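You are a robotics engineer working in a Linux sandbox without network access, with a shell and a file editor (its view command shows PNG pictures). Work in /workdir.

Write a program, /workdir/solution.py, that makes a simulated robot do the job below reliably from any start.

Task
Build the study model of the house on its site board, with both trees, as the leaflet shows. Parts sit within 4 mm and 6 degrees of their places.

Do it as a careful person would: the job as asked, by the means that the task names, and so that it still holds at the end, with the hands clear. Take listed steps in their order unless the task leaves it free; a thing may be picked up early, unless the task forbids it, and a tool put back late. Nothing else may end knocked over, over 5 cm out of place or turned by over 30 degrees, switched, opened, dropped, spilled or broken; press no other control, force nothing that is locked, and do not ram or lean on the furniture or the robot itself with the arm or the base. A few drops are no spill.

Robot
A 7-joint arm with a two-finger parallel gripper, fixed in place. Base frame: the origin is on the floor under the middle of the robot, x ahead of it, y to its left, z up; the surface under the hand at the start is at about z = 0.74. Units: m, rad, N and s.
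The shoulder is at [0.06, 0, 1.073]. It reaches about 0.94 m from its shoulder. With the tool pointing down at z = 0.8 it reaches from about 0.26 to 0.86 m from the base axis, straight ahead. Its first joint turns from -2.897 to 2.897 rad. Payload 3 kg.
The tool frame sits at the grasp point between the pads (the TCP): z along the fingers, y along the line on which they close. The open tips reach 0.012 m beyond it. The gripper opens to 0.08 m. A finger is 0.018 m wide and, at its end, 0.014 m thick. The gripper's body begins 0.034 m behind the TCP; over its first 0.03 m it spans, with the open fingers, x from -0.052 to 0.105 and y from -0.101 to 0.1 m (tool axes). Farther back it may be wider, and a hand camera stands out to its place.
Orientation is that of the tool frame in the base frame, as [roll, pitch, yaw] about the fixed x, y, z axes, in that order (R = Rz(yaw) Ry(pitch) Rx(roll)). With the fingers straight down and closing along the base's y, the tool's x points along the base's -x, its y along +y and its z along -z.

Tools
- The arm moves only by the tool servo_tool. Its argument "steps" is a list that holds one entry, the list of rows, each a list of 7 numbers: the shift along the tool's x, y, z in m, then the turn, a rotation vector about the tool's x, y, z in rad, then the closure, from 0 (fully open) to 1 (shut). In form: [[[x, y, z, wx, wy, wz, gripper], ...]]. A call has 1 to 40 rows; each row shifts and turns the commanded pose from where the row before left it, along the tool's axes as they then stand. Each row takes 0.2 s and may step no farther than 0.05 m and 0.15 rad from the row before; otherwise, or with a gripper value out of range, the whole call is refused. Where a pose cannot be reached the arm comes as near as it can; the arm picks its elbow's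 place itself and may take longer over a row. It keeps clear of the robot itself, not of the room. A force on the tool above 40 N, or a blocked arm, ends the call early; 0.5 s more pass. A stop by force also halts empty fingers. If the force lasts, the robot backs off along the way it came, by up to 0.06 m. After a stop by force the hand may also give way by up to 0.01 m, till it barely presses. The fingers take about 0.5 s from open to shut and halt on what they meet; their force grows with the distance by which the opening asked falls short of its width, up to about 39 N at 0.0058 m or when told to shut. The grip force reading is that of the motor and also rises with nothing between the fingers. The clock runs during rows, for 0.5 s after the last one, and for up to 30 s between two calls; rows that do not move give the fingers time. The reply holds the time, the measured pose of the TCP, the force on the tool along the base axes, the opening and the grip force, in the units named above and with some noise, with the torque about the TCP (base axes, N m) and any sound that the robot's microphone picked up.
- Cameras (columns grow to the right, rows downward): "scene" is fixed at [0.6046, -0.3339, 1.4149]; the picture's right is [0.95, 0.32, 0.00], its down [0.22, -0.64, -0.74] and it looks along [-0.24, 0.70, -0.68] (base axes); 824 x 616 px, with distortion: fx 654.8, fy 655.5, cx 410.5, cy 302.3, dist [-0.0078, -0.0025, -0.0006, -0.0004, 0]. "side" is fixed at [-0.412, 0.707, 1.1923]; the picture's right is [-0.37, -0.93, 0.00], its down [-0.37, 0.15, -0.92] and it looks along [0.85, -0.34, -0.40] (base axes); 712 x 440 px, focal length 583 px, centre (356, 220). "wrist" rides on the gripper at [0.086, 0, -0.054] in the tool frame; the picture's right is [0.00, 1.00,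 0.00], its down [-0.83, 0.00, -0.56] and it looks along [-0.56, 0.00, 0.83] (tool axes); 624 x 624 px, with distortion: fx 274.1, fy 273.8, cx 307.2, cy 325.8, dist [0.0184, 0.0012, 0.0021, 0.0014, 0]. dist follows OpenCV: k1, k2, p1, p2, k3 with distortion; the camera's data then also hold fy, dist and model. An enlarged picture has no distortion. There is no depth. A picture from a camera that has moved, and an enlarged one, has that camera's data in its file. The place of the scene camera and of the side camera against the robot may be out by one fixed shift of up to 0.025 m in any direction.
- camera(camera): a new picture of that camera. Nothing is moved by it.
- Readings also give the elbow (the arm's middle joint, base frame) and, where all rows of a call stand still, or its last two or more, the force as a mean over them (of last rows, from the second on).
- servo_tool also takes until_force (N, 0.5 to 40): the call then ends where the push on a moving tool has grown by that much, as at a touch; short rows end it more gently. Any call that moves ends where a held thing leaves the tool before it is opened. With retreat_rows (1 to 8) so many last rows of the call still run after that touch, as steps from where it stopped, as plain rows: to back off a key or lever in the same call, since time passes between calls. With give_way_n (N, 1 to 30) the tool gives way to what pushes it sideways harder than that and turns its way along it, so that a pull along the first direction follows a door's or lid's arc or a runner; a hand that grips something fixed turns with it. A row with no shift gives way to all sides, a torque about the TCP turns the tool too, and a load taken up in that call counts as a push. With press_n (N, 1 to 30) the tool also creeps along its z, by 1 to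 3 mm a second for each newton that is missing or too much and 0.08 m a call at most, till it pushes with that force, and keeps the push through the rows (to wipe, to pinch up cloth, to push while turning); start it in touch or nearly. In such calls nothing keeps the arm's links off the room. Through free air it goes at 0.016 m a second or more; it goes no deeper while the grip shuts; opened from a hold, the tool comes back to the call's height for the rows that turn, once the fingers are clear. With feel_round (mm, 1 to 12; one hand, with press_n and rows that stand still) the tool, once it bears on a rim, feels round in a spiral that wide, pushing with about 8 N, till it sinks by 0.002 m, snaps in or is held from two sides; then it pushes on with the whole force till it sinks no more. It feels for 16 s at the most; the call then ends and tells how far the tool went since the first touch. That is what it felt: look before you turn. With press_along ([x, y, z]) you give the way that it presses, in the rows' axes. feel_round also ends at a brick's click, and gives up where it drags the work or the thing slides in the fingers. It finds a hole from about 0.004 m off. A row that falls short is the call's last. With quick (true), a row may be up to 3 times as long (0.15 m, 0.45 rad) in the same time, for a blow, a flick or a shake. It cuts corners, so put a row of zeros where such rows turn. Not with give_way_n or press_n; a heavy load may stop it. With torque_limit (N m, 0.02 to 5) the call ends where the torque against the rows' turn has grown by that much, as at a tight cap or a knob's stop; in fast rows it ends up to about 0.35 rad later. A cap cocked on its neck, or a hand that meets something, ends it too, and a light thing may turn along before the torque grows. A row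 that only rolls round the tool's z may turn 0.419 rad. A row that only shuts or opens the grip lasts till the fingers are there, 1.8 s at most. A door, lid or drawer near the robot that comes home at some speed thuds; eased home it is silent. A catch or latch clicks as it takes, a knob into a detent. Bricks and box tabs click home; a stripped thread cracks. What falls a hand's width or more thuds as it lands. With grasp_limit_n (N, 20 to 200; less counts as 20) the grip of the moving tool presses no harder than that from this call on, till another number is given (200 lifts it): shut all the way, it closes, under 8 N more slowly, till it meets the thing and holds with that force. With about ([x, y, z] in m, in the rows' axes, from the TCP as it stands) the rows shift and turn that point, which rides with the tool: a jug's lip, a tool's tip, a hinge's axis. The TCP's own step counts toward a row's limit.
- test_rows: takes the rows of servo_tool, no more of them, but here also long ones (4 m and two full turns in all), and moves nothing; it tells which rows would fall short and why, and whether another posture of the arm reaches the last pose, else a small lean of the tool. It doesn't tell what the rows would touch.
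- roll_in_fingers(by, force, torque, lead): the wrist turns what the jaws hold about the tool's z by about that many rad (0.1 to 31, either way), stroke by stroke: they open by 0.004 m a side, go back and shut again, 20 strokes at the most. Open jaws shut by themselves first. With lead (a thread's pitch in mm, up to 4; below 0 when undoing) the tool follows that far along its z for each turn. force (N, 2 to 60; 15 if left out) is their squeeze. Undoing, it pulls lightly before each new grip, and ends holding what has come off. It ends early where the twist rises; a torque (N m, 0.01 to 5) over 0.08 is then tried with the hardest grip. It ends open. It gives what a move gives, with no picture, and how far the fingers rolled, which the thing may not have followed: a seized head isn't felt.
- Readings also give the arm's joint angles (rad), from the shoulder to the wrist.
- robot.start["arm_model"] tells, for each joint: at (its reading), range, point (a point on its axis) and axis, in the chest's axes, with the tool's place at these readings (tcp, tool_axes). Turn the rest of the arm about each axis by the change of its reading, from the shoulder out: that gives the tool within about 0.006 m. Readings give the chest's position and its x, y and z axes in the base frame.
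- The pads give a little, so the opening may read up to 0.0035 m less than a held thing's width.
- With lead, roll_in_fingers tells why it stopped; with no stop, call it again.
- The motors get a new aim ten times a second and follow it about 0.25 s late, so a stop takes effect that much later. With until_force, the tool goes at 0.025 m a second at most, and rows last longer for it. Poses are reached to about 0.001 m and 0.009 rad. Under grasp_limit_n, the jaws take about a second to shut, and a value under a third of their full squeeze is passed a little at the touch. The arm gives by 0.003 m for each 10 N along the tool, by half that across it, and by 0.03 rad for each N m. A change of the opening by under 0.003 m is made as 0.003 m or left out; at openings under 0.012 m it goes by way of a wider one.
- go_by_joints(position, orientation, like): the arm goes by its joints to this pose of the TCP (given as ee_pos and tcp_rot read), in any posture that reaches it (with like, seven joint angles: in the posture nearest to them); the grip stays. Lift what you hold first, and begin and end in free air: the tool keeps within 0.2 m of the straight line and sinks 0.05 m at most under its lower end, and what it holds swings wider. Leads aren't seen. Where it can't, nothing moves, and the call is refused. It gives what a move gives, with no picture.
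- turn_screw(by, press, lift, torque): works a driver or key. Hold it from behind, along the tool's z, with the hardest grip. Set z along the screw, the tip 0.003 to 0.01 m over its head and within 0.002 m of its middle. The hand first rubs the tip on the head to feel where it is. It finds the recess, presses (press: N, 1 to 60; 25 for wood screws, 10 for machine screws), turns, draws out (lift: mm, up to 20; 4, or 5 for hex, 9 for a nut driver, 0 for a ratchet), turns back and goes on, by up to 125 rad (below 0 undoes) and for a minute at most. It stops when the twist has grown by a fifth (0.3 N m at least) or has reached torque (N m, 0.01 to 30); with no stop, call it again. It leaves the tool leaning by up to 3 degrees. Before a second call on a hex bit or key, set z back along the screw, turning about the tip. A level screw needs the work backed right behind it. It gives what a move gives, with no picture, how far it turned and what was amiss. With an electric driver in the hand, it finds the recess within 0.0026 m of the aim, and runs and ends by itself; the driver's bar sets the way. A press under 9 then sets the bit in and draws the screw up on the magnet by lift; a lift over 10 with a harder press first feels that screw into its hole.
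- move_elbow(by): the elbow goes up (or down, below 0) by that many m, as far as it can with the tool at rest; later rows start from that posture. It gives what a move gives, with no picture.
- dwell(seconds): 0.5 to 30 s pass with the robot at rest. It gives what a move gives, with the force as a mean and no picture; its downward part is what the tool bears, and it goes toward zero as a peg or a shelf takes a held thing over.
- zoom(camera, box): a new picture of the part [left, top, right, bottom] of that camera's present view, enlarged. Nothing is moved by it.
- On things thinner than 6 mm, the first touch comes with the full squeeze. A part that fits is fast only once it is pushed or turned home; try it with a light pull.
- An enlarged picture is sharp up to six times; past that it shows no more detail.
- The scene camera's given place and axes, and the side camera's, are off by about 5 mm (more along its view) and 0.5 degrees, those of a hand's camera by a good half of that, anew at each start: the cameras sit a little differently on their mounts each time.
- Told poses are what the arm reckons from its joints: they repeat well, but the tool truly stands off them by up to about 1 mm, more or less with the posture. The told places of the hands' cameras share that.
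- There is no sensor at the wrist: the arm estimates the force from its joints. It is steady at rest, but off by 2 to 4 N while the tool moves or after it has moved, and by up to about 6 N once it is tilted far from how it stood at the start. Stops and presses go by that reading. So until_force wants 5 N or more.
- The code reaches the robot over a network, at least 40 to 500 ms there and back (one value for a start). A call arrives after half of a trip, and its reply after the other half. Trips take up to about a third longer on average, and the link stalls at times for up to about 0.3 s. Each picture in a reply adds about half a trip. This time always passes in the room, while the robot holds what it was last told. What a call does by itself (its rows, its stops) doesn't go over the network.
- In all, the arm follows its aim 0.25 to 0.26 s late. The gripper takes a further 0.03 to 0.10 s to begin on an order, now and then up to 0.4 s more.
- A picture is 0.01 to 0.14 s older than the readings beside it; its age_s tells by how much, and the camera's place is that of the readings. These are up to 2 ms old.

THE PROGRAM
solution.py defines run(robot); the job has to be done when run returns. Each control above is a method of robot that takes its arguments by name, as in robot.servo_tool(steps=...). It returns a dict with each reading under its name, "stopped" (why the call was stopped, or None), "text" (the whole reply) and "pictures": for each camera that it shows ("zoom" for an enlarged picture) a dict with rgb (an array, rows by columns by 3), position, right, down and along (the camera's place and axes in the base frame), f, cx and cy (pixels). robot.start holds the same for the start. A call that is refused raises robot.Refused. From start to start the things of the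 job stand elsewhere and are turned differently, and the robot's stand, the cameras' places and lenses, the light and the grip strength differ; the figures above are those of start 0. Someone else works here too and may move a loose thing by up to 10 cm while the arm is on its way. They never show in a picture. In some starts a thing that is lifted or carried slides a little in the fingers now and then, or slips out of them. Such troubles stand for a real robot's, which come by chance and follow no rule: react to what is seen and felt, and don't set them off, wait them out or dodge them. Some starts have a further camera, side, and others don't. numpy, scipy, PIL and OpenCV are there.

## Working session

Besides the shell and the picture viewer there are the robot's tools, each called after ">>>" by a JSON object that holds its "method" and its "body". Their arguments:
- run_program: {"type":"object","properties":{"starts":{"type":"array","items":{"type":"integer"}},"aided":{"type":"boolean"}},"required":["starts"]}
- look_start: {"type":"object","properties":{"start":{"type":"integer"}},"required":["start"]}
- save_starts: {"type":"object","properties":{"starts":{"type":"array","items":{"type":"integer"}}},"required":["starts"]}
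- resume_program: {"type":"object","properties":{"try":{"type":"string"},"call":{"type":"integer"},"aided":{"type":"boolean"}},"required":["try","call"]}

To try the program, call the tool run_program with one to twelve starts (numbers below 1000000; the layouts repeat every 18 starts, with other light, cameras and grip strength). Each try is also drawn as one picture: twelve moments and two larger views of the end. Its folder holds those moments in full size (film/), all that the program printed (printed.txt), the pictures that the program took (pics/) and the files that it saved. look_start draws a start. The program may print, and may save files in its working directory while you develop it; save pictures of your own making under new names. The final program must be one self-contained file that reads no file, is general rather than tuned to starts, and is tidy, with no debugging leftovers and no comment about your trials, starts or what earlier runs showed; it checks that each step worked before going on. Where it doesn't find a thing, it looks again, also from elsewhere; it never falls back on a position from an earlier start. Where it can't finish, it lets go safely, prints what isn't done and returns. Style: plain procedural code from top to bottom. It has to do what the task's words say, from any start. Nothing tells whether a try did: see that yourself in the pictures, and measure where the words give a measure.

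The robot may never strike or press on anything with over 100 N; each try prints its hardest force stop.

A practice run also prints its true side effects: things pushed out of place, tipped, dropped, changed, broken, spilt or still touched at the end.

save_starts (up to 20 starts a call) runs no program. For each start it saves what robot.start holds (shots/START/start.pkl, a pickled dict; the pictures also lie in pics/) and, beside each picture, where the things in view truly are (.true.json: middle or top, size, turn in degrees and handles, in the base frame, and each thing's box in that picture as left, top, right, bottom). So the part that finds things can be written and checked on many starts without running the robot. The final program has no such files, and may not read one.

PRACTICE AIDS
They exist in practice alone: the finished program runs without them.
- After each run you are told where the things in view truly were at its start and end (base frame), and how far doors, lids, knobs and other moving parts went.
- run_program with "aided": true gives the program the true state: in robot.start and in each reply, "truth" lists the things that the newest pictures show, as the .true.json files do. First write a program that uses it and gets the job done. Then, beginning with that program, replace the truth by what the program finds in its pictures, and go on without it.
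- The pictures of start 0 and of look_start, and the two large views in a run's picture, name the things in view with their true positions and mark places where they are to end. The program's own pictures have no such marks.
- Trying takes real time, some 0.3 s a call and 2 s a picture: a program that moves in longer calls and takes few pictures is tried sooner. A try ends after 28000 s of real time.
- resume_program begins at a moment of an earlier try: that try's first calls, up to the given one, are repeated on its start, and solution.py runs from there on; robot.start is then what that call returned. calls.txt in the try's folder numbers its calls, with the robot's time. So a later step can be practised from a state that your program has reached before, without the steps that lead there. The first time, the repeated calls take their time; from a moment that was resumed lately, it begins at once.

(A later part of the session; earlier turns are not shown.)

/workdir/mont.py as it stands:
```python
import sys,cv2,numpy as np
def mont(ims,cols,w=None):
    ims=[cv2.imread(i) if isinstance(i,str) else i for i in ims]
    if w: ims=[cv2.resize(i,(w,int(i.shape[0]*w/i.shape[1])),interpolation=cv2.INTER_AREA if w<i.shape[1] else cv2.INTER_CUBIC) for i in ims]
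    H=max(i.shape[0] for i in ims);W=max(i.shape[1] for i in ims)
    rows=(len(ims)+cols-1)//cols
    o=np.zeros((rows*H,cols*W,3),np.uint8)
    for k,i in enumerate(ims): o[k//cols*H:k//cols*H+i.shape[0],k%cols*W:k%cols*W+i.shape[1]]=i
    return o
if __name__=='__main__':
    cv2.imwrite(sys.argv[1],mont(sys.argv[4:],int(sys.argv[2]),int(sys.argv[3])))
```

```bash
cd /workdir; d=$(ls -d runs/* | tail -1); cat $d/printed.txt; ls $d/pics
```

```text
[0, 0, 0, 0, 0, 0, 0] 1
0.41 [0.9, [0.3968, 0.279, 1.0652], [-3.142, 0.0, 3.14], [0.0, 0.1, 0.0], 0.0801, 0.1]
[0.03, 0, 0, 0, 0, 0, 0] 2
0.59 [2.4, [0.3366, 0.279, 1.0655], [-3.142, 0.0, -3.142], [0.9, 0.9, 0.0], 0.0801, 0.0]
[0, 0, 0, 0, 0, 0, 0] 1
0.45 [3.5, [0.337, 0.279, 1.0655], [-3.142, -0.002, 3.14], [0.9, 1.1, -0.1], 0.0801, 0.0]
[0, 0, 0, 0, 0, 0, 0] 3
0.58 [5.0, [0.337, 0.279, 1.0655], [-3.142, -0.002, -3.142], [0.9, 1.1, -0.1], 0.0801, 0.0]
[0.0003, 0, 0, 0, 0, 0, 0] 1
0.44 [6.1, [0.337, 0.279, 1.0655], [-3.142, -0.002, -3.142], [0.9, 0.9, -0.1], 0.0801, 0.0]
[0.0003, 0, 0, 0, 0, 0, 0] 1
0.86 [7.2, [0.337, 0.279, 1.0655], [-3.142, -0.002, -3.142], [0.9, 1.0, -0.1], 0.0801, 0.1]
[0.0003, 0, 0, 0, 0, 0, 0] 1
0.43 [8.2, [0.3359, 0.2789, 1.0657], [-3.142, -0.002, -3.142], [1.6, 0.5, -0.1], 0.0801, 0.0]
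[0, 0.0005, 0, 0, 0, 0, 0] 1
0.43 [9.3, [0.3357, 0.2797, 1.0655], [-3.142, -0.002, 3.14], [1.5, -0.1, 0.4], 0.0801, 0.1]
[0, 0, 0, 0, 0, 0.003, 0] 1
0.43 [10.4, [0.3357, 0.2797, 1.0655], [-3.142, -0.002, -3.142], [1.5, -0.1, 0.4], 0.0801, 0.1]
[0, 0, 0.04, 0, 0, 0.1, 0.5] 3
0.60 [11.9, [0.3357, 0.2788, 0.9452], [-3.14, 0.003, 2.836], [0.5, 2.1, 0.2], 0.04, 0.1]
[0, 0, 0, 0, 0, 0, 1] 1
0.87 [13.2, [0.3356, 0.2789, 0.9454], [-3.142, 0.004, 2.838], [0.4, 2.1, -0.1], 0.0, 30.8]
0.87 {'stopped': None, 'time_s': 13.2, 'ee_pos': [0.3356, 0.2789, 0.9454], 'tcp_rot': [-3.142, 0.004, 2.838], 'contact_force': [0.4, 2.1, -0.1], 'mean force': [0.44, 2.1, -0.07], 'wrist_torque': [-0.21, -0.06, 0.08], 'opening': 0.0, 'gripper_force': 30.8, 'joint angles': [0.625, -0.262, 0.178, 2.723, 0.068, 0.677, 1.047], 'elbow': [0.049, 0.01, 1.399], "joints allow a turn about the tool's z of": [1.047, -5.411], 'chest position': [0.0001, 0.0001, 1.0729], 'chest axes': [[1.0, 0.0, 0.0], [0.0, 1.0, 0.0], [0.0, 0.0, 1.0]]} <class 'dict'>
time_s: 13.2
ee_pos: [0.3356, 0.2789, 0.9454]
tcp_rot: [-3.142, 0.004, 2.838]
contact_force: [0.4, 2.1, -0.1]
mean force: [0.44, 2.1, -0.07]
wrist_torque: [-0.21, -0.06, 0.08]
opening: 0.0
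gripper_force: 30.8
joint angles: [0.625, -0.262, 0.178, 2.723, 0.068, 0.677, 1.047]
elbow: [0.049, 0.01, 1.399]
joints allow a turn about the tool's z of: [1.047, -5.411]
chest position: [0.0001, 0.0001, 1.0729]
chest axes: [[1.0, 0.0, 0.0], [0.0, 1.0, 0.0], [0.0, 0.0, 1.0]]
[]
3.814697265625e-06
0.82 {'stopped': None, 'taken': ''} <class 'dict'>
taken
0.78 {'stopped': None, '3.13 times; it has an f, cx and cy of its own': ''} <class 'dict'>
3.13 times; it has an f, cx and cy of its own
0.78 {'stopped': None, '1.02 times; it has an f, cx and cy of its own': ''} <class 'dict'>
1.02 times; it has an f, cx and cy of its own
0.40 {'stopped': None, 'would fall short': "row 1 (row 1: the arm would meet the robot's body; short by 0.0 m and 1.518 rad; another posture of the arm reaches the last pose)"} <class 'dict'>
would fall short: row 1 (row 1: the arm would meet the robot's body; short by 0.0 m and 1.518 rad; another posture of the arm reaches the last pose)
0.18 {'stopped': None, 'every row is in reach': ''} <class 'dict'>
every row is in reach
0.52 {'stopped': None, 'time_s': 17.2, 'ee_pos': [0.3356, 0.2789, 0.9454], 'tcp_rot': [-3.142, 0.004, 2.838], 'contact_force': [0.5, 2.1, -0.1], 'mean force': [0.49, 2.12, -0.05], 'wrist_torque': [-0.22, -0.04, 0.07], 'opening': 0.0, 'gripper_force': 30.9, 'joint angles': [0.625, -0.262, 0.178, 2.723, 0.068, 0.677, 1.047], 'elbow': [0.049, 0.01, 1.399], 'chest position': [0.0001, 0.0001, 1.0729], 'chest axes': [[1.0, 0.0, 0.0], [0.0, 1.0, 0.0], [0.0, 0.0, 1.0]]} <class 'dict'>
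0.05494070053100586
2 /workdir/runs/004_start0
000_scene.json
000_scene.png
000_side.json
000_side.png
000_wrist.json
000_wrist.png
014_wrist.json
014_wrist.png
015_zoom.json
015_zoom.png
016_zoom.json
016_zoom.png
```

```bash
cd /workdir; mkdir -p dev; cat > dev/basic.py <<'E'
import numpy as np, time, pickle
from scipy.spatial.transform import Rotation as Rot
def pose(R=np.eye(3),p=(0,0,0)):
    T=np.eye(4);T[:3,:3]=R;T[:3,3]=p;return T
def rz(a): return Rot.from_euler('z',a).as_matrix()
def ry(a): return Rot.from_euler('y',a).as_matrix()
def rx(a): return Rot.from_euler('x',a).as_matrix()
def down(psi,tilt=0): return rz(psi)@np.diag([-1.,1,-1])@ry(tilt)
def told(r): return pose(Rot.from_euler('xyz',r['tcp_rot']).as_matrix(),r['ee_pos'])
S={}
def init(robot):
    S.update(robot=robot,r=robot.start,cmd=told(robot.start),g=0,log=[])
def go(T,g=None,step=.045,turn=.14,**kw):
    if g is not None: S['g']=g
    A=S['cmd'];w=Rot.from_matrix(A[:3,:3].T@T[:3,:3]).as_rotvec();d=T[:3,3]-A[:3,3]
    n=max(1,int(np.ceil(max(np.linalg.norm(d)/step,np.linalg.norm(w)/turn))))
    rows=[];R=A[:3,:3]
    for i in range(n):
        rows.append([*map(float,R.T@d/n),*map(float,w/n),S['g']]);R=R@Rot.from_rotvec(w/n).as_matrix()
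    for i in range(0,n,40):
        r=S['robot'].servo_tool(steps=[rows[i:i+40]],**kw)
    S['r']=r;S['cmd']=T.copy()
    if r['stopped']: print('STOP',r['text']);S['cmd']=told(r)
    return r
def err(T):
    M=told(S['r']);return np.r_[M[:3,3]-T[:3,3],Rot.from_matrix(M[:3,:3]@T[:3,:3].T).as_rotvec()]*1000
CAM=pose(np.array([[0,1,0],[-.8285,0,-.56],[-.56,0,.8285]]).T,[.086,0,-.054])
def snap(tag,P=None,rad=None,cam='wrist'):
    rb=S['robot']
    if P is None: p=rb.camera(camera=cam)['pictures'][cam]
    else:
        c=rb.start['pictures'][cam]
        C=told(S['r'])@CAM if cam=='wrist' else pose(np.c_[c['right'],c['down'],c['along']],c['position'])
        q=C[:3,:3].T@(np.array(P)-C[:3,3]);u=c['f']*q[0]/q[2]+c['cx'];v=c['f']*q[1]/q[2]+c['cy'];h=c['f']*rad/q[2]
        H,W=c['rgb'].shape[:2]
        p=rb.zoom(camera=cam,box=[int(max(0,u-h)),int(max(0,v-h)),int(min(W,u+h)),int(min(H,v+h))])['pictures']['zoom']
    S['log'].append((tag,cam,p,{k:v for k,v in S['r'].items() if k!='pictures'}))
def save(): pickle.dump(S['log'],open('log.pkl','wb'))
np.set_printoptions(precision=1,suppress=True,linewidth=200)
E
cat dev/basic.py > solution.py; cat >> solution.py <<'E'
def run(robot):
    init(robot)
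    tg=[('board',[.411,.438,.758],.16,.90,[-50,20,90,160]),
        ('crack',[.61,.325,.775],.085,.88,[90,30,-30]),
        ('stair',[.455,.181,.775],.055,.86,[-65,20,110]),
        ('long',[.584,.115,.75],.095,.86,[50,-40]),
        ('roof',[.533,.042,.755],.085,.86,[-45,45]),
        ('beam',[.297,.222,.75],.08,.84,[40,130]),
        ('terr',[.111,.489,.75],.06,.84,[140,50]),
        ('wrack',[.17,.675,.77],.12,.88,[-10,36,126,190])]
    for name,P,rad,z,psis in tg:
        for psi in psis:
            R=down(np.radians(psi));p=np.array(P)+R[:,0]*0.02;p[2]=z
            T=pose(R,p);go(T);print(name,psi,err(T),S['r']['joint angles'])
            for k in range(4):
                e=err(T)/1000;C=S['cmd'].copy();C[:3,3]-=e[:3];C[:3,:3]=Rot.from_rotvec(-e[3:]).as_matrix()@C[:3,:3]
                go(C);print('    ',err(T),S['r']['contact_force'])
            snap(name);snap(name,P,rad)
        U=T.copy();U[2,3]=.9;go(U)
    save()
E
```

```text
(no output)
```

>>> {"method": "run_program", "body": {"starts": [0]}}

```text
start 0: the program ran to its end; ended at 191 s after 162 calls; force stops 0; side effects: none; picture: runs/005_start0/film.png
truly, at the start (base frame, m): site board middle [0.411, 0.438, 0.749], turned 139.0 degrees; window wall middle [0.241, 0.721, 0.778], turned -54.0 degrees; red wall middle [0.159, 0.715, 0.778], turned -54.0 degrees; blue wall middle [0.151, 0.606, 0.778], turned -54.0 degrees; model column middle [0.559, 0.31, 0.782], turned -47.0 degrees; model column middle [0.593, 0.274, 0.782], turned -47.0 degrees; model column middle [0.599, 0.348, 0.782], turned -47.0 degrees; model column middle [0.633, 0.312, 0.782], turned -47.0 degrees; model staircase middle [0.455, 0.181, 0.778], turned 23.0 degrees; long floor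 slab middle [0.584, 0.115, 0.746], turned 140.0 degrees; terrace slab middle [0.111, 0.489, 0.746], turned 142.0 degrees; notched wall middle [0.208, 0.646, 0.772], turned -54.0 degrees; notched wall middle [0.102, 0.674, 0.772], turned -54.0 degrees; roof beam middle [0.297, 0.222, 0.748], turned -50.0 degrees; roof beam middle [0.292, 0.325, 0.748], turned 112.0 degrees; roof slab middle [0.533, 0.042, 0.757], turned -45.0 degrees
truly, at the end (base frame, m): site board middle [0.411, 0.438, 0.749], turned 139.0 degrees; window wall middle [0.241, 0.721, 0.778], turned -54.0 degrees; red wall middle [0.159, 0.715, 0.778], turned -54.0 degrees; blue wall middle [0.151, 0.606, 0.778], turned -54.0 degrees; model column middle [0.559, 0.31, 0.782], turned -47.0 degrees; model column middle [0.593, 0.274, 0.782], turned -47.0 degrees; model column middle [0.599, 0.348, 0.782], turned -47.0 degrees; model column middle [0.633, 0.312, 0.782], turned -47.0 degrees; model staircase middle [0.455, 0.181, 0.778], turned 23.0 degrees; long floor slab middle [0.584, 0.115, 0.746], turned 140.0 degrees; terrace slab middle [0.111, 0.489, 0.746], turned 142.0 degrees; notched wall middle [0.208, 0.646, 0.772], turned -54.0 degrees; notched wall middle [0.102, 0.674, 0.772], turned -54.0 degrees; roof beam middle [0.297, 0.222, 0.748], turned -50.0 degrees; roof beam middle [0.292, 0.325, 0.748], turned 112.0 degrees; roof slab middle [0.533, 0.042, 0.757], turned -45.0 degrees
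.2]
     [-0.5 -0.3  0.1  6.1  3.2  0.2] [1.1, 2.4, 0.4]
beam 40 [ 0.1 -0.7 -0.3 -7.1 -3.4  1.5] [0.691, -0.136, 0.072, 3.019, 0.009, 0.26, 0.054]
     [ 0.1 -0.  -0.4  2.5 -0.5  1.5] [2.8, 1.3, 0.8]
     [ 0.1 -0.  -0.4  2.5 -0.5  1.5] [2.9, 1.3, 0.8]
     [ 0.1  0.1  0.7  2.5 -0.5  1.5] [2.6, 1.2, 0.2]
     [ 0.1  0.1 -0.4 -5.6 -2.  -6.5] [2.9, 1.3, 0.8]
beam 130 [ 0.8 -0.4  0.1 -4.1 -1.4  5.7] [0.845, -0.089, -0.175, 2.957, -0.072, 0.274, -1.534]
     [ 0.1 -0.7  0.2 -4.1 -1.4  1.7] [-0.6, 1.9, 0.2]
     [-0.4  0.1  0.   4.1  1.3 -7.3] [-0.6, 1.8, 0.2]
     [-0.3  0.2  0.  -4.9 -2.   1.7] [-0.4, 2.3, 0.4]
     [0.5 0.4 0.1 4.9 2.  1.7] [-1.0, 2.4, 1.1]
terr 140 [ -0.8  -1.3  -2.3 -10.1  -3.3   2.1] [1.241, 0.251, 0.178, 2.461, -0.115, 0.445, -0.927]
     [0.6 0.1 0.2 2.5 0.5 5.1] [0.1, 0.3, -1.3]
     [ 0.7  0.1  0.1  2.5  0.5 -3.9] [0.3, 0.4, -1.3]
     [-0.3 -0.1  0.1  2.5  0.5 -3.9] [0.8, 0.7, -1.2]
     [-0.1 -0.1  0.  -3.1 -1.3  2.1] [0.5, 0.4, -1.8]
terr 50 [ 0.1 -1.3 -2.4 -4.  -7.9 -2.1] [1.56, 0.236, -0.065, 2.484, 0.017, 0.428, 0.611]
     [ 0.2 -0.5 -0.4  0.8  4.   1.9] [1.4, 2.0, 0.7]
     [-0.4  0.5 -0.4  0.8  4.   1.9] [1.7, 1.6, 0.6]
     [ 0.4  0.2  0.7 -3.6 -4.3  1.9] [1.6, 1.5, 1.4]
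     [ 0.7  0.1 -0.5 -2.3 -2.8  1.9] [1.5, 1.3, 1.7]
wrack -10 [-1.  -0.8 -3.4 -2.4 -4.6 -3.1] [1.609, 0.649, -0.195, 1.658, 0.15, 0.852, 1.531]
     [ 0.4 -0.6  0.  -3.2  2.6  6.9] [0.6, 1.8, -0.5]
     [-0.2  0.5  0.1 -1.5 -4.8 -2.1] [0.1, 1.5, -0.4]
     [ 0.7 -0.6 -0.1  5.4  4.1 -2.1] [-0.4, 1.6, -0.2]
     [-0.   0.4 -0.4 -5.2  2.9 -0.1] [-0.6, 1.8, -0.4]
wrack 36 [-0.5 -0.2 -3.4 -2.9 -2.1  5.3] [1.464, 0.599, -0.037, 1.73, 0.024, 0.815, 0.784]
     [ 0.6 -0.2 -0.3 -2.9 -2.1  0.3] [0.7, 2.0, 0.4]
     [-0.6 -0.3  0.1 -1.3 -0.9  0.3] [0.8, 2.5, 1.6]
     [ 0.3 -0.1  0.2  6.9  0.1  0.3] [0.2, 1.9, 1.4]
     [ 0.2  0.5 -0.5 -2.9 -2.1 -8.7] [0.5, 1.9, 0.7]
wrack 126 [-0.5 -0.7 -3.8 -4.3 -7.6  5.5] [1.204, 0.611, 0.211, 1.728, -0.178, 0.826, -0.705]
     [ 0.1 -0.5  0.4  0.7  2.5 -5.5] [1.6, 1.5, 0.2]
     [-0.1  0.5  0.5  0.7  2.5  3.5] [0.9, 1.1, -0.1]
     [-0.2  0.4 -0.5  0.7  2.5  3.5] [0.6, 1.1, 0.1]
     [-0.1 -1.1 -0.6 -3.9 -4.8 -3.5] [0.4, 1.8, -0.6]
wrack 190 [-0.2 -1.1 -3.5 -2.3 -7.5  3.5] [1.03, 0.705, 0.422, 1.62, -0.36, 0.894, -1.73]
     [ 0.3  0.7 -0.2 -3.7  0.4 -0.5] [-0.1, 0.6, 0.3]
     [-0.6 -1.  -0.5  3.   3.6  0.5] [0.2, 2.6, 0.2]
     [ 0.1  0.6  0.7 -3.9  1.3  0.5] [0.9, 1.4, -0.2]
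     [ 0.3 -0.3 -0.2  3.1 -2.5  0.5] [0.9, 1.6, 0.9]
```

```bash
cd /workdir; d=$(ls -d runs/* | tail -1); head -75 $d/printed.txt; python3 -c "
import pickle,cv2
from mont import mont
L=pickle.load(open('$d/log.pkl','rb'))
cv2.imwrite('/tmp/a.png',mont([l[2]['rgb'][...,::-1] for l in L[1::2]],6,330))"
```

```text
board -50 [-0.5  0.7 -0.5 -0.5 -2.5  0.1] [0.754, 0.298, 0.178, 2.161, -0.086, 0.688, 1.864]
     [ 1.1 -0.8  0.1 -1.9 -0.8  0.1] [0.2, 1.8, -0.7]
     [-0.4 -0.1  0.1 -1.9 -0.8  0.1] [0.5, 1.0, -0.7]
     [-0.3 -0.2  0.  -1.9 -0.8  0.1] [0.6, 1.0, -0.8]
     [0.7 0.2 0.1 7.7 1.7 0.1] [0.1, 1.7, -0.6]
board 20 [ 0.1 -0.8  0.  -1.6  2.6  5.5] [0.565, 0.258, 0.346, 2.238, -0.138, 0.668, 0.656]
     [ 0.1 -0.1  0.1  0.6 -3.  -6.5] [-0.2, 0.9, -0.6]
     [-0.  -0.1  0.   1.1 -1.7  3.5] [-0.4, 0.9, -0.8]
     [-0.  -0.1  0.   1.1 -1.7  1.5] [-0.4, 0.9, -0.7]
     [-0.2 -0.1  0.1 -1.9  3.6 -3.5] [-0.5, 0.9, -0.2]
board 90 [ 0.3 -0.4 -0.3 -3.   1.6 -0.2] [0.372, 0.283, 0.499, 2.227, -0.216, 0.681, -0.548]
     [ 0.3 -0.4 -0.1 -4.   0.4 -3.2] [0.9, 2.3, -0.8]
     [ 0.1  0.6  1.2  7.  -5.6  4.8] [1.1, 2.4, -0.9]
     [-0.8 -0.7 -0.9 -5.   1.6 -3.2] [1.3, 2.3, 0.0]
     [0.1 0.5 0.6 4.  3.6 3.8] [0.6, 2.2, -0.5]
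board 160 [ 0.7 -0.4  0.7 -3.4  1.2  2.1] [0.199, 0.382, 0.672, 2.138, -0.356, 0.733, -1.689]
     [-0.5  0.2 -0.5 -1.5  0.5 -3.9] [1.3, 0.2, 0.1]
     [ 0.6 -0.3 -0.5  1.  -7.8  5.1] [1.2, 0.6, -0.5]
     [-0.6 -0.4  0.7 -2.7  3.1 -4.9] [1.2, 0.3, -0.1]
     [0.1 1.  0.1 6.4 7.2 3. ] [-0.6, 0.3, -0.1]
crack 90 [-0.1 -0.1  0.6 -2.   1.6 -3.2] [0.183, 0.513, 0.344, 1.906, -0.241, 0.764, -0.906]
     [ 0.4 -0.5  1.  -2.  -0.4  0.8] [-0.2, 2.9, 0.3]
     [-0.2  0.7 -0.7 -2.  -0.4  0.8] [0.0, 2.8, 0.3]
     [ 0.3 -0.5 -0.5 -2.  -0.4  0.8] [-0.1, 2.9, 0.2]
     [ 0.3  0.4  0.8  7.   1.6 -0.2] [0.2, 2.4, 0.3]
crack 30 [ 0.1 -0.1  1.2  2.8 -4.1 -2. ] [0.372, 0.463, 0.169, 1.958, -0.115, 0.723, 0.087]
     [ 0.2 -0.3 -0.8 -0.1  3.4  2. ] [1.5, 1.3, 1.1]
     [ 0.2  0.   0.4 -0.1  3.4  2. ] [1.6, 1.6, 0.8]
     [-0.1  0.4 -0.1 -7.7 -7.9  2. ] [1.1, 1.4, 0.3]
     [-0.2  0.4 -0.1 -0.6  4.3 -7. ] [1.4, 1.1, -0.2]
crack -30 [-0.1 -0.1  1.  -4.1  0.1  0. ] [0.567, 0.485, -0.007, 1.909, 0.002, 0.749, 1.086]
     [ 0.2 -0.2 -0.1 -3.1  1.8  3. ] [-0.9, 1.1, -0.3]
     [ 0.1  0.1 -0.2  4.8 -2.8 -4. ] [-0.3, 1.0, -0.9]
     [ 0.1  0.  -0.3  4.8 -2.8 -4. ] [-0.3, 0.9, -0.8]
     [-0.1  0.2  0.6 -6.7  1.5  7. ] [-0.6, 0.7, -0.9]
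stair -65 [-0.3 -0.7  0.8  0.2 -0.4 -3.1] [0.599, 0.086, -0.119, 2.62, 0.024, 0.438, 1.595]
     [ 1.1 -0.1 -0.2 -1.5  3.3 -1.1] [0.2, 2.0, -1.2]
     [-0.6  0.3 -0.1  1.  -6.8  6.9] [0.3, 1.8, -0.6]
     [-0.   0.3  0.  -0.7  1.4 -0.1] [0.2, 1.7, -1.1]
     [ 0.2 -0.2  0.  -0.7  1.4 -2.1] [0.4, 1.5, -1.2]
stair 20 [-0.2  0.4  0.1 -2.7 -3.1  3.5] [0.475, 0.044, -0.04, 2.684, -0.005, 0.414, 0.087]
     [ 0.5 -0.7 -0.1 -2.7 -3.1 -1.5] [1.1, 3.6, 0.3]
     [ 0.1  0.1  0.1  5.  -0.3 -1.5] [0.7, 3.7, 0.4]
     [-0.   0.1  0.1 -3.5  5.1 -0.5] [0.8, 3.5, 0.0]
     [-0.1  0.1  0.1  0.2 -5.2 -0.5] [0.5, 3.7, -0.1]
stair 110 [ 0.2 -0.5 -0.1  0.5 -1.5  3.7] [0.344, 0.086, 0.038, 2.623, -0.009, 0.431, -1.534]
     [ 0.1 -0.3  0.1  0.5 -1.5  0.7] [-2.2, 1.3, 0.7]
     [-0.4  0.5 -0.1  0.5 -1.5  0.7] [-1.6, 0.9, 1.0]
     [ 0.2 -0.4  0.1  0.5 -1.5  0.7] [-1.7, 1.8, 1.2]
     [ 0.3  0.4  0.3 -7.8  1.  -5.3] [-0.9, 1.5, 1.4]
long 50 [ 0.5 -0.4  1.3 -1.9  0.8 -2.1] [0.361, 0.278, -0.162, 2.327, 0.084, 0.545, -0.738]
     [ 0.3 -0.2 -0.2 -1.8 -0.6  1.9] [0.3, 2.9, -0.8]
     [ 0.4 -0.1 -0.2 -1.8 -0.6  1.9] [0.3, 2.9, -0.8]
     [-1.1  0.6 -0.2 -1.8 -0.6  1.9] [0.4, 2.5, -0.7]
     [ 0.2 -0.2 -0.5 -0.5  1.   1.9] [-0.7, 2.8, -0.8]
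long -40 [ 0.6 -0.3  0.2 -0.7 -3.3  0.5] [0.632, 0.305, -0.37, 2.313, 0.206, 0.55, 0.798]
     [-0.5  0.1  0.2 -1.3 -4.1  3.5] [-0.9, 1.1, -0.2]
     [ 0.  -0.2  0.  -3.7  5.8 -5.5] [-1.2, 1.9, -0.6]
     [-0.3 -0.2  0.2 -0.7 -3.3  3.5] [-1.4, 2.3, -0.1]
     [-0.2 -0.1  0.1 -0.7 -3.3  3.5] [-1.4, 2.3, -0.2]
roof -45 [ 0.1 -0.4  0.8  2.6 -8.2  4.8] [0.583, 0.162, -0.44, 2.531, 0.157, 0.463, 0.785]
     [ 0.7 -0.4 -0.2 -3.9  4.  -3.2] [1.7, 1.5, 2.0]
     [-0.7  0.1 -0.2 -3.9  4.  -3.2] [2.3, 1.6, 1.6]
     [-0.1  0.7  0.3 -0.3 -5.4 -3.2] [2.8, 0.7, 1.2]
     [ 0.6 -0.4  0.3 -4.   3.9  4.8] [2.6, 0.7, 0.3]
roof 45 [ 0.7 -0.6  1.1 -2.5  0.3  0.2] [0.332, 0.147, -0.262, 2.532, 0.079, 0.468, -0.782]
     [-0.7 -0.1  0.1 -2.5  0.3  0.2] [0.8, 2.2, 0.2]
     [ 0.3  0.2  0.1 -2.5  0.3  0.2] [0.6, 2.1, -0.1]
     [ 0.2  0.1  0.3 -0.4 -7.5 -0.8] [0.6, 2.3, 0.2]
     [-0.5 -0.3  0.1  6.1  3.2  0.2] [1.1, 2.4, 0.4]
beam 40 [ 0.1 -0.7 -0.3 -7.1 -3.4  1.5] [0.691, -0.136, 0.072, 3.019, 0.009, 0.26, 0.054]
     [ 0.1 -0.  -0.4  2.5 -0.5  1.5] [2.8, 1.3, 0.8]
     [ 0.1 -0.  -0.4  2.5 -0.5  1.5] [2.9, 1.3, 0.8]
     [ 0.1  0.1  0.7  2.5 -0.5  1.5] [2.6, 1.2, 0.2]
     [ 0.1  0.1 -0.4 -5.6 -2.  -6.5] [2.9, 1.3, 0.8]
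```

View /tmp/a.png

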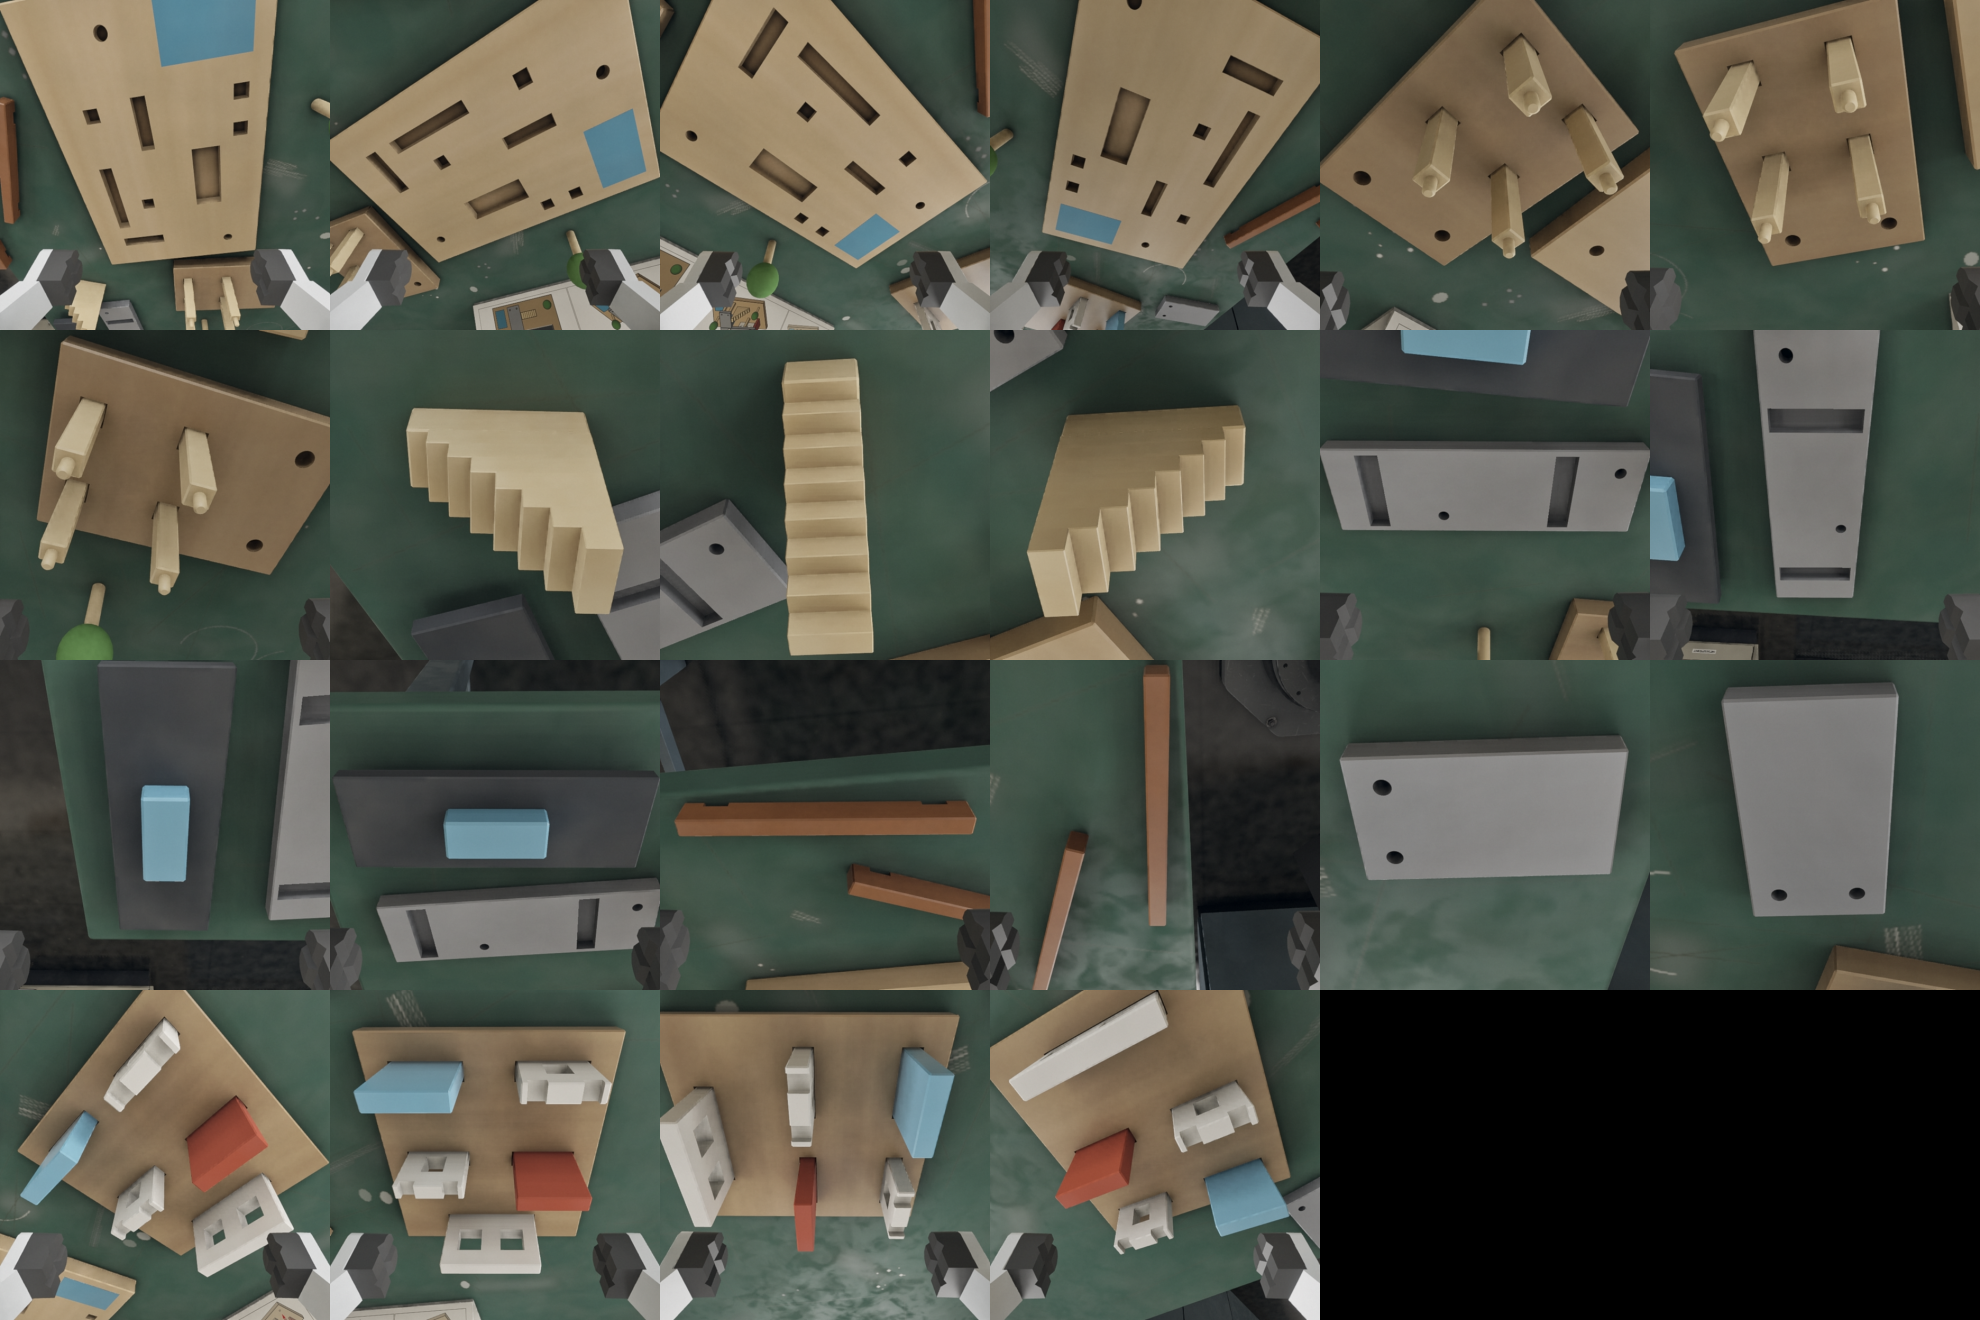

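```bash
cd /workdir; cp runs/005_start0/log.pkl dev/geo0.pkl; cat > dev/rect.py <<'E'
import sys;sys.path[:0]=['/workdir','/workdir/dev']
from basic import *
import cv2
from mont import mont
def rect(p,T,xr,yr,res,C=None,grid=10):
    if C is None: C=pose(np.c_[p['right'],p['down'],p['along']],p['position'])
    xs,ys=np.meshgrid(np.arange(xr[0],xr[1],res),np.arange(yr[1],yr[0],-res))
    P=np.stack([xs,ys,0*xs],-1)/1000@T[:3,:3].T+T[:3,3]
    q=(P-C[:3,3])@C[:3,:3]
    u=q[...,0]/q[...,2]*p['f']+p['cx'];v=q[...,1]/q[...,2]*p['f']+p['cy']
    im=cv2.remap(p['rgb'][...,::-1].copy(),u.astype('f4'),v.astype('f4'),cv2.INTER_CUBIC)
    o=im.copy()
    for x in range(int(np.ceil(xr[0]/grid))*grid,xr[1],grid):
        c=int(round((x-xr[0])/res));cv2.line(o,(c,0),(c,9999),(255,255,255),1)
        if x%(2*grid)==0: cv2.putText(im,str(x),(c-10,12),0,.4,(0,255,255));cv2.putText(o,str(x),(c-10,12),0,.4,(0,255,255))
    for y in range(int(np.ceil(yr[0]/grid))*grid,yr[1],grid):
        c=int(round((yr[1]-y)/res));cv2.line(o,(0,c),(9999,c),(255,255,255),1)
        if y%(2*grid)==0: cv2.putText(im,str(y),(0,c+4),0,.4,(0,255,255));cv2.putText(o,str(y),(0,c+4),0,.4,(0,255,255))
    return cv2.addWeighted(im,.75,o,.25,0)
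if __name__=='__main__':
    L=pickle.load(open('dev/geo0.pkl','rb'))
    d=np.radians
    ims=[rect(L[2][2],pose(rz(d(139)),[.411,.438,.758]),(-150,150),(-105,105),.31),
     rect(L[8][2],pose(rz(d(-47)),[.61,.325,.758]),(-90,90),(-105,105),.31),
     rect(L[21][2],pose(rz(d(140)),[.584,.115,.752]),(-100,100),(-40,40),.21),
     rect(L[37][2],pose(rz(d(142)),[.111,.489,.752]),(-40,40),(-60,60),.3),
     rect(L[42][2],pose(rz(d(-54)),[.17,.675,.758]),(-110,110),(-110,110),.55),
     rect(L[15][2],pose(rz(d(23))@rx(np.pi/2),np.array([.455,.181,.74])+rz(d(23))[:,1]*.013),(-45,45),(-5,85),.21),
     rect(L[43][2],pose(rz(d(-54))@rx(np.pi/2),np.array([.241,.721,.746])-rz(d(-54))[:,1]*.006),(-50,50),(0,70),.25),
     rect(L[43][2],pose(rz(d(-54))@rx(np.pi/2),np.array([.208,.646,.746])-rz(d(-54))[:,1]*.006),(-40,40),(0,60),.25),
     rect(L[29][2],pose(rz(d(-50))@rx(np.pi/2),np.array([.297,.222,.74])-rz(d(-50))[:,1]*.005),(-80,80),(-10,30),.2),
     rect(L[27][2],pose(rz(d(-45)),[.533,.042,.7735]),(-40,40),(-25,25),.25),
     ]
    o=np.zeros((1330,1980,3),np.uint8)
    for im,(x,y) in zip(ims,[(0,0),(970,0),(0,690),(960,690),(1240,690),(1550,0),(1560,430),(1650,720),(0,1100),(820,1100)]): o[y:y+im.shape[0],x:x+im.shape[1]]=im
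    cv2.imwrite('/tmp/a.png',o)
    for l in L[1:12:2]:
        p=l[2];C=pose(np.c_[p['right'],p['down'],p['along']],p['position']);X=np.linalg.inv(told(l[3]))@C
        print(X[:3,3]*1000,Rot.from_matrix(CAM[:3,:3].T@X[:3,:3]).as_rotvec()*1000,p['f'],p['cx'],p['cy'])
    print([(i,l[0]) for i,l in enumerate(L)][1::2])
E
sed -i 's/L\[37\]/L[33]/; s/L\[42\]/L[38]/; s/L\[43\]/L[39]/g' dev/rect.py; python3 dev/rect.py
```

```text
[ 86.   -0.2 -55.1] [-2.3  0.8  0.6] 437.1 315.4 354.8
[ 85.7   0.2 -55.3] [-4.   0.9  1.3] 437.1 313.9 354.8
[ 85.6  -0.2 -55.1] [-4.  -0.  -0.2] 436.0 314.6 358.6
[ 85.7   0.1 -55.3] [-1.9 -1.   0.3] 434.3 310.8 358.5
[ 85.4   0.1 -55.3] [-3.4  0.6  0.2] 703.5 312.9 323.7
[ 85.8  -0.1 -55.6] [-4.  -0.   0.7] 702.8 315.5 317.2
[(1, 'board'), (3, 'board'), (5, 'board'), (7, 'board'), (9, 'crack'), (11, 'crack'), (13, 'crack'), (15, 'stair'), (17, 'stair'), (19, 'stair'), (21, 'long'), (23, 'long'), (25, 'roof'), (27, 'roof'), (29, 'beam'), (31, 'beam'), (33, 'terr'), (35, 'terr'), (37, 'wrack'), (39, 'wrack'), (41, 'wrack'), (43, 'wrack')]
```

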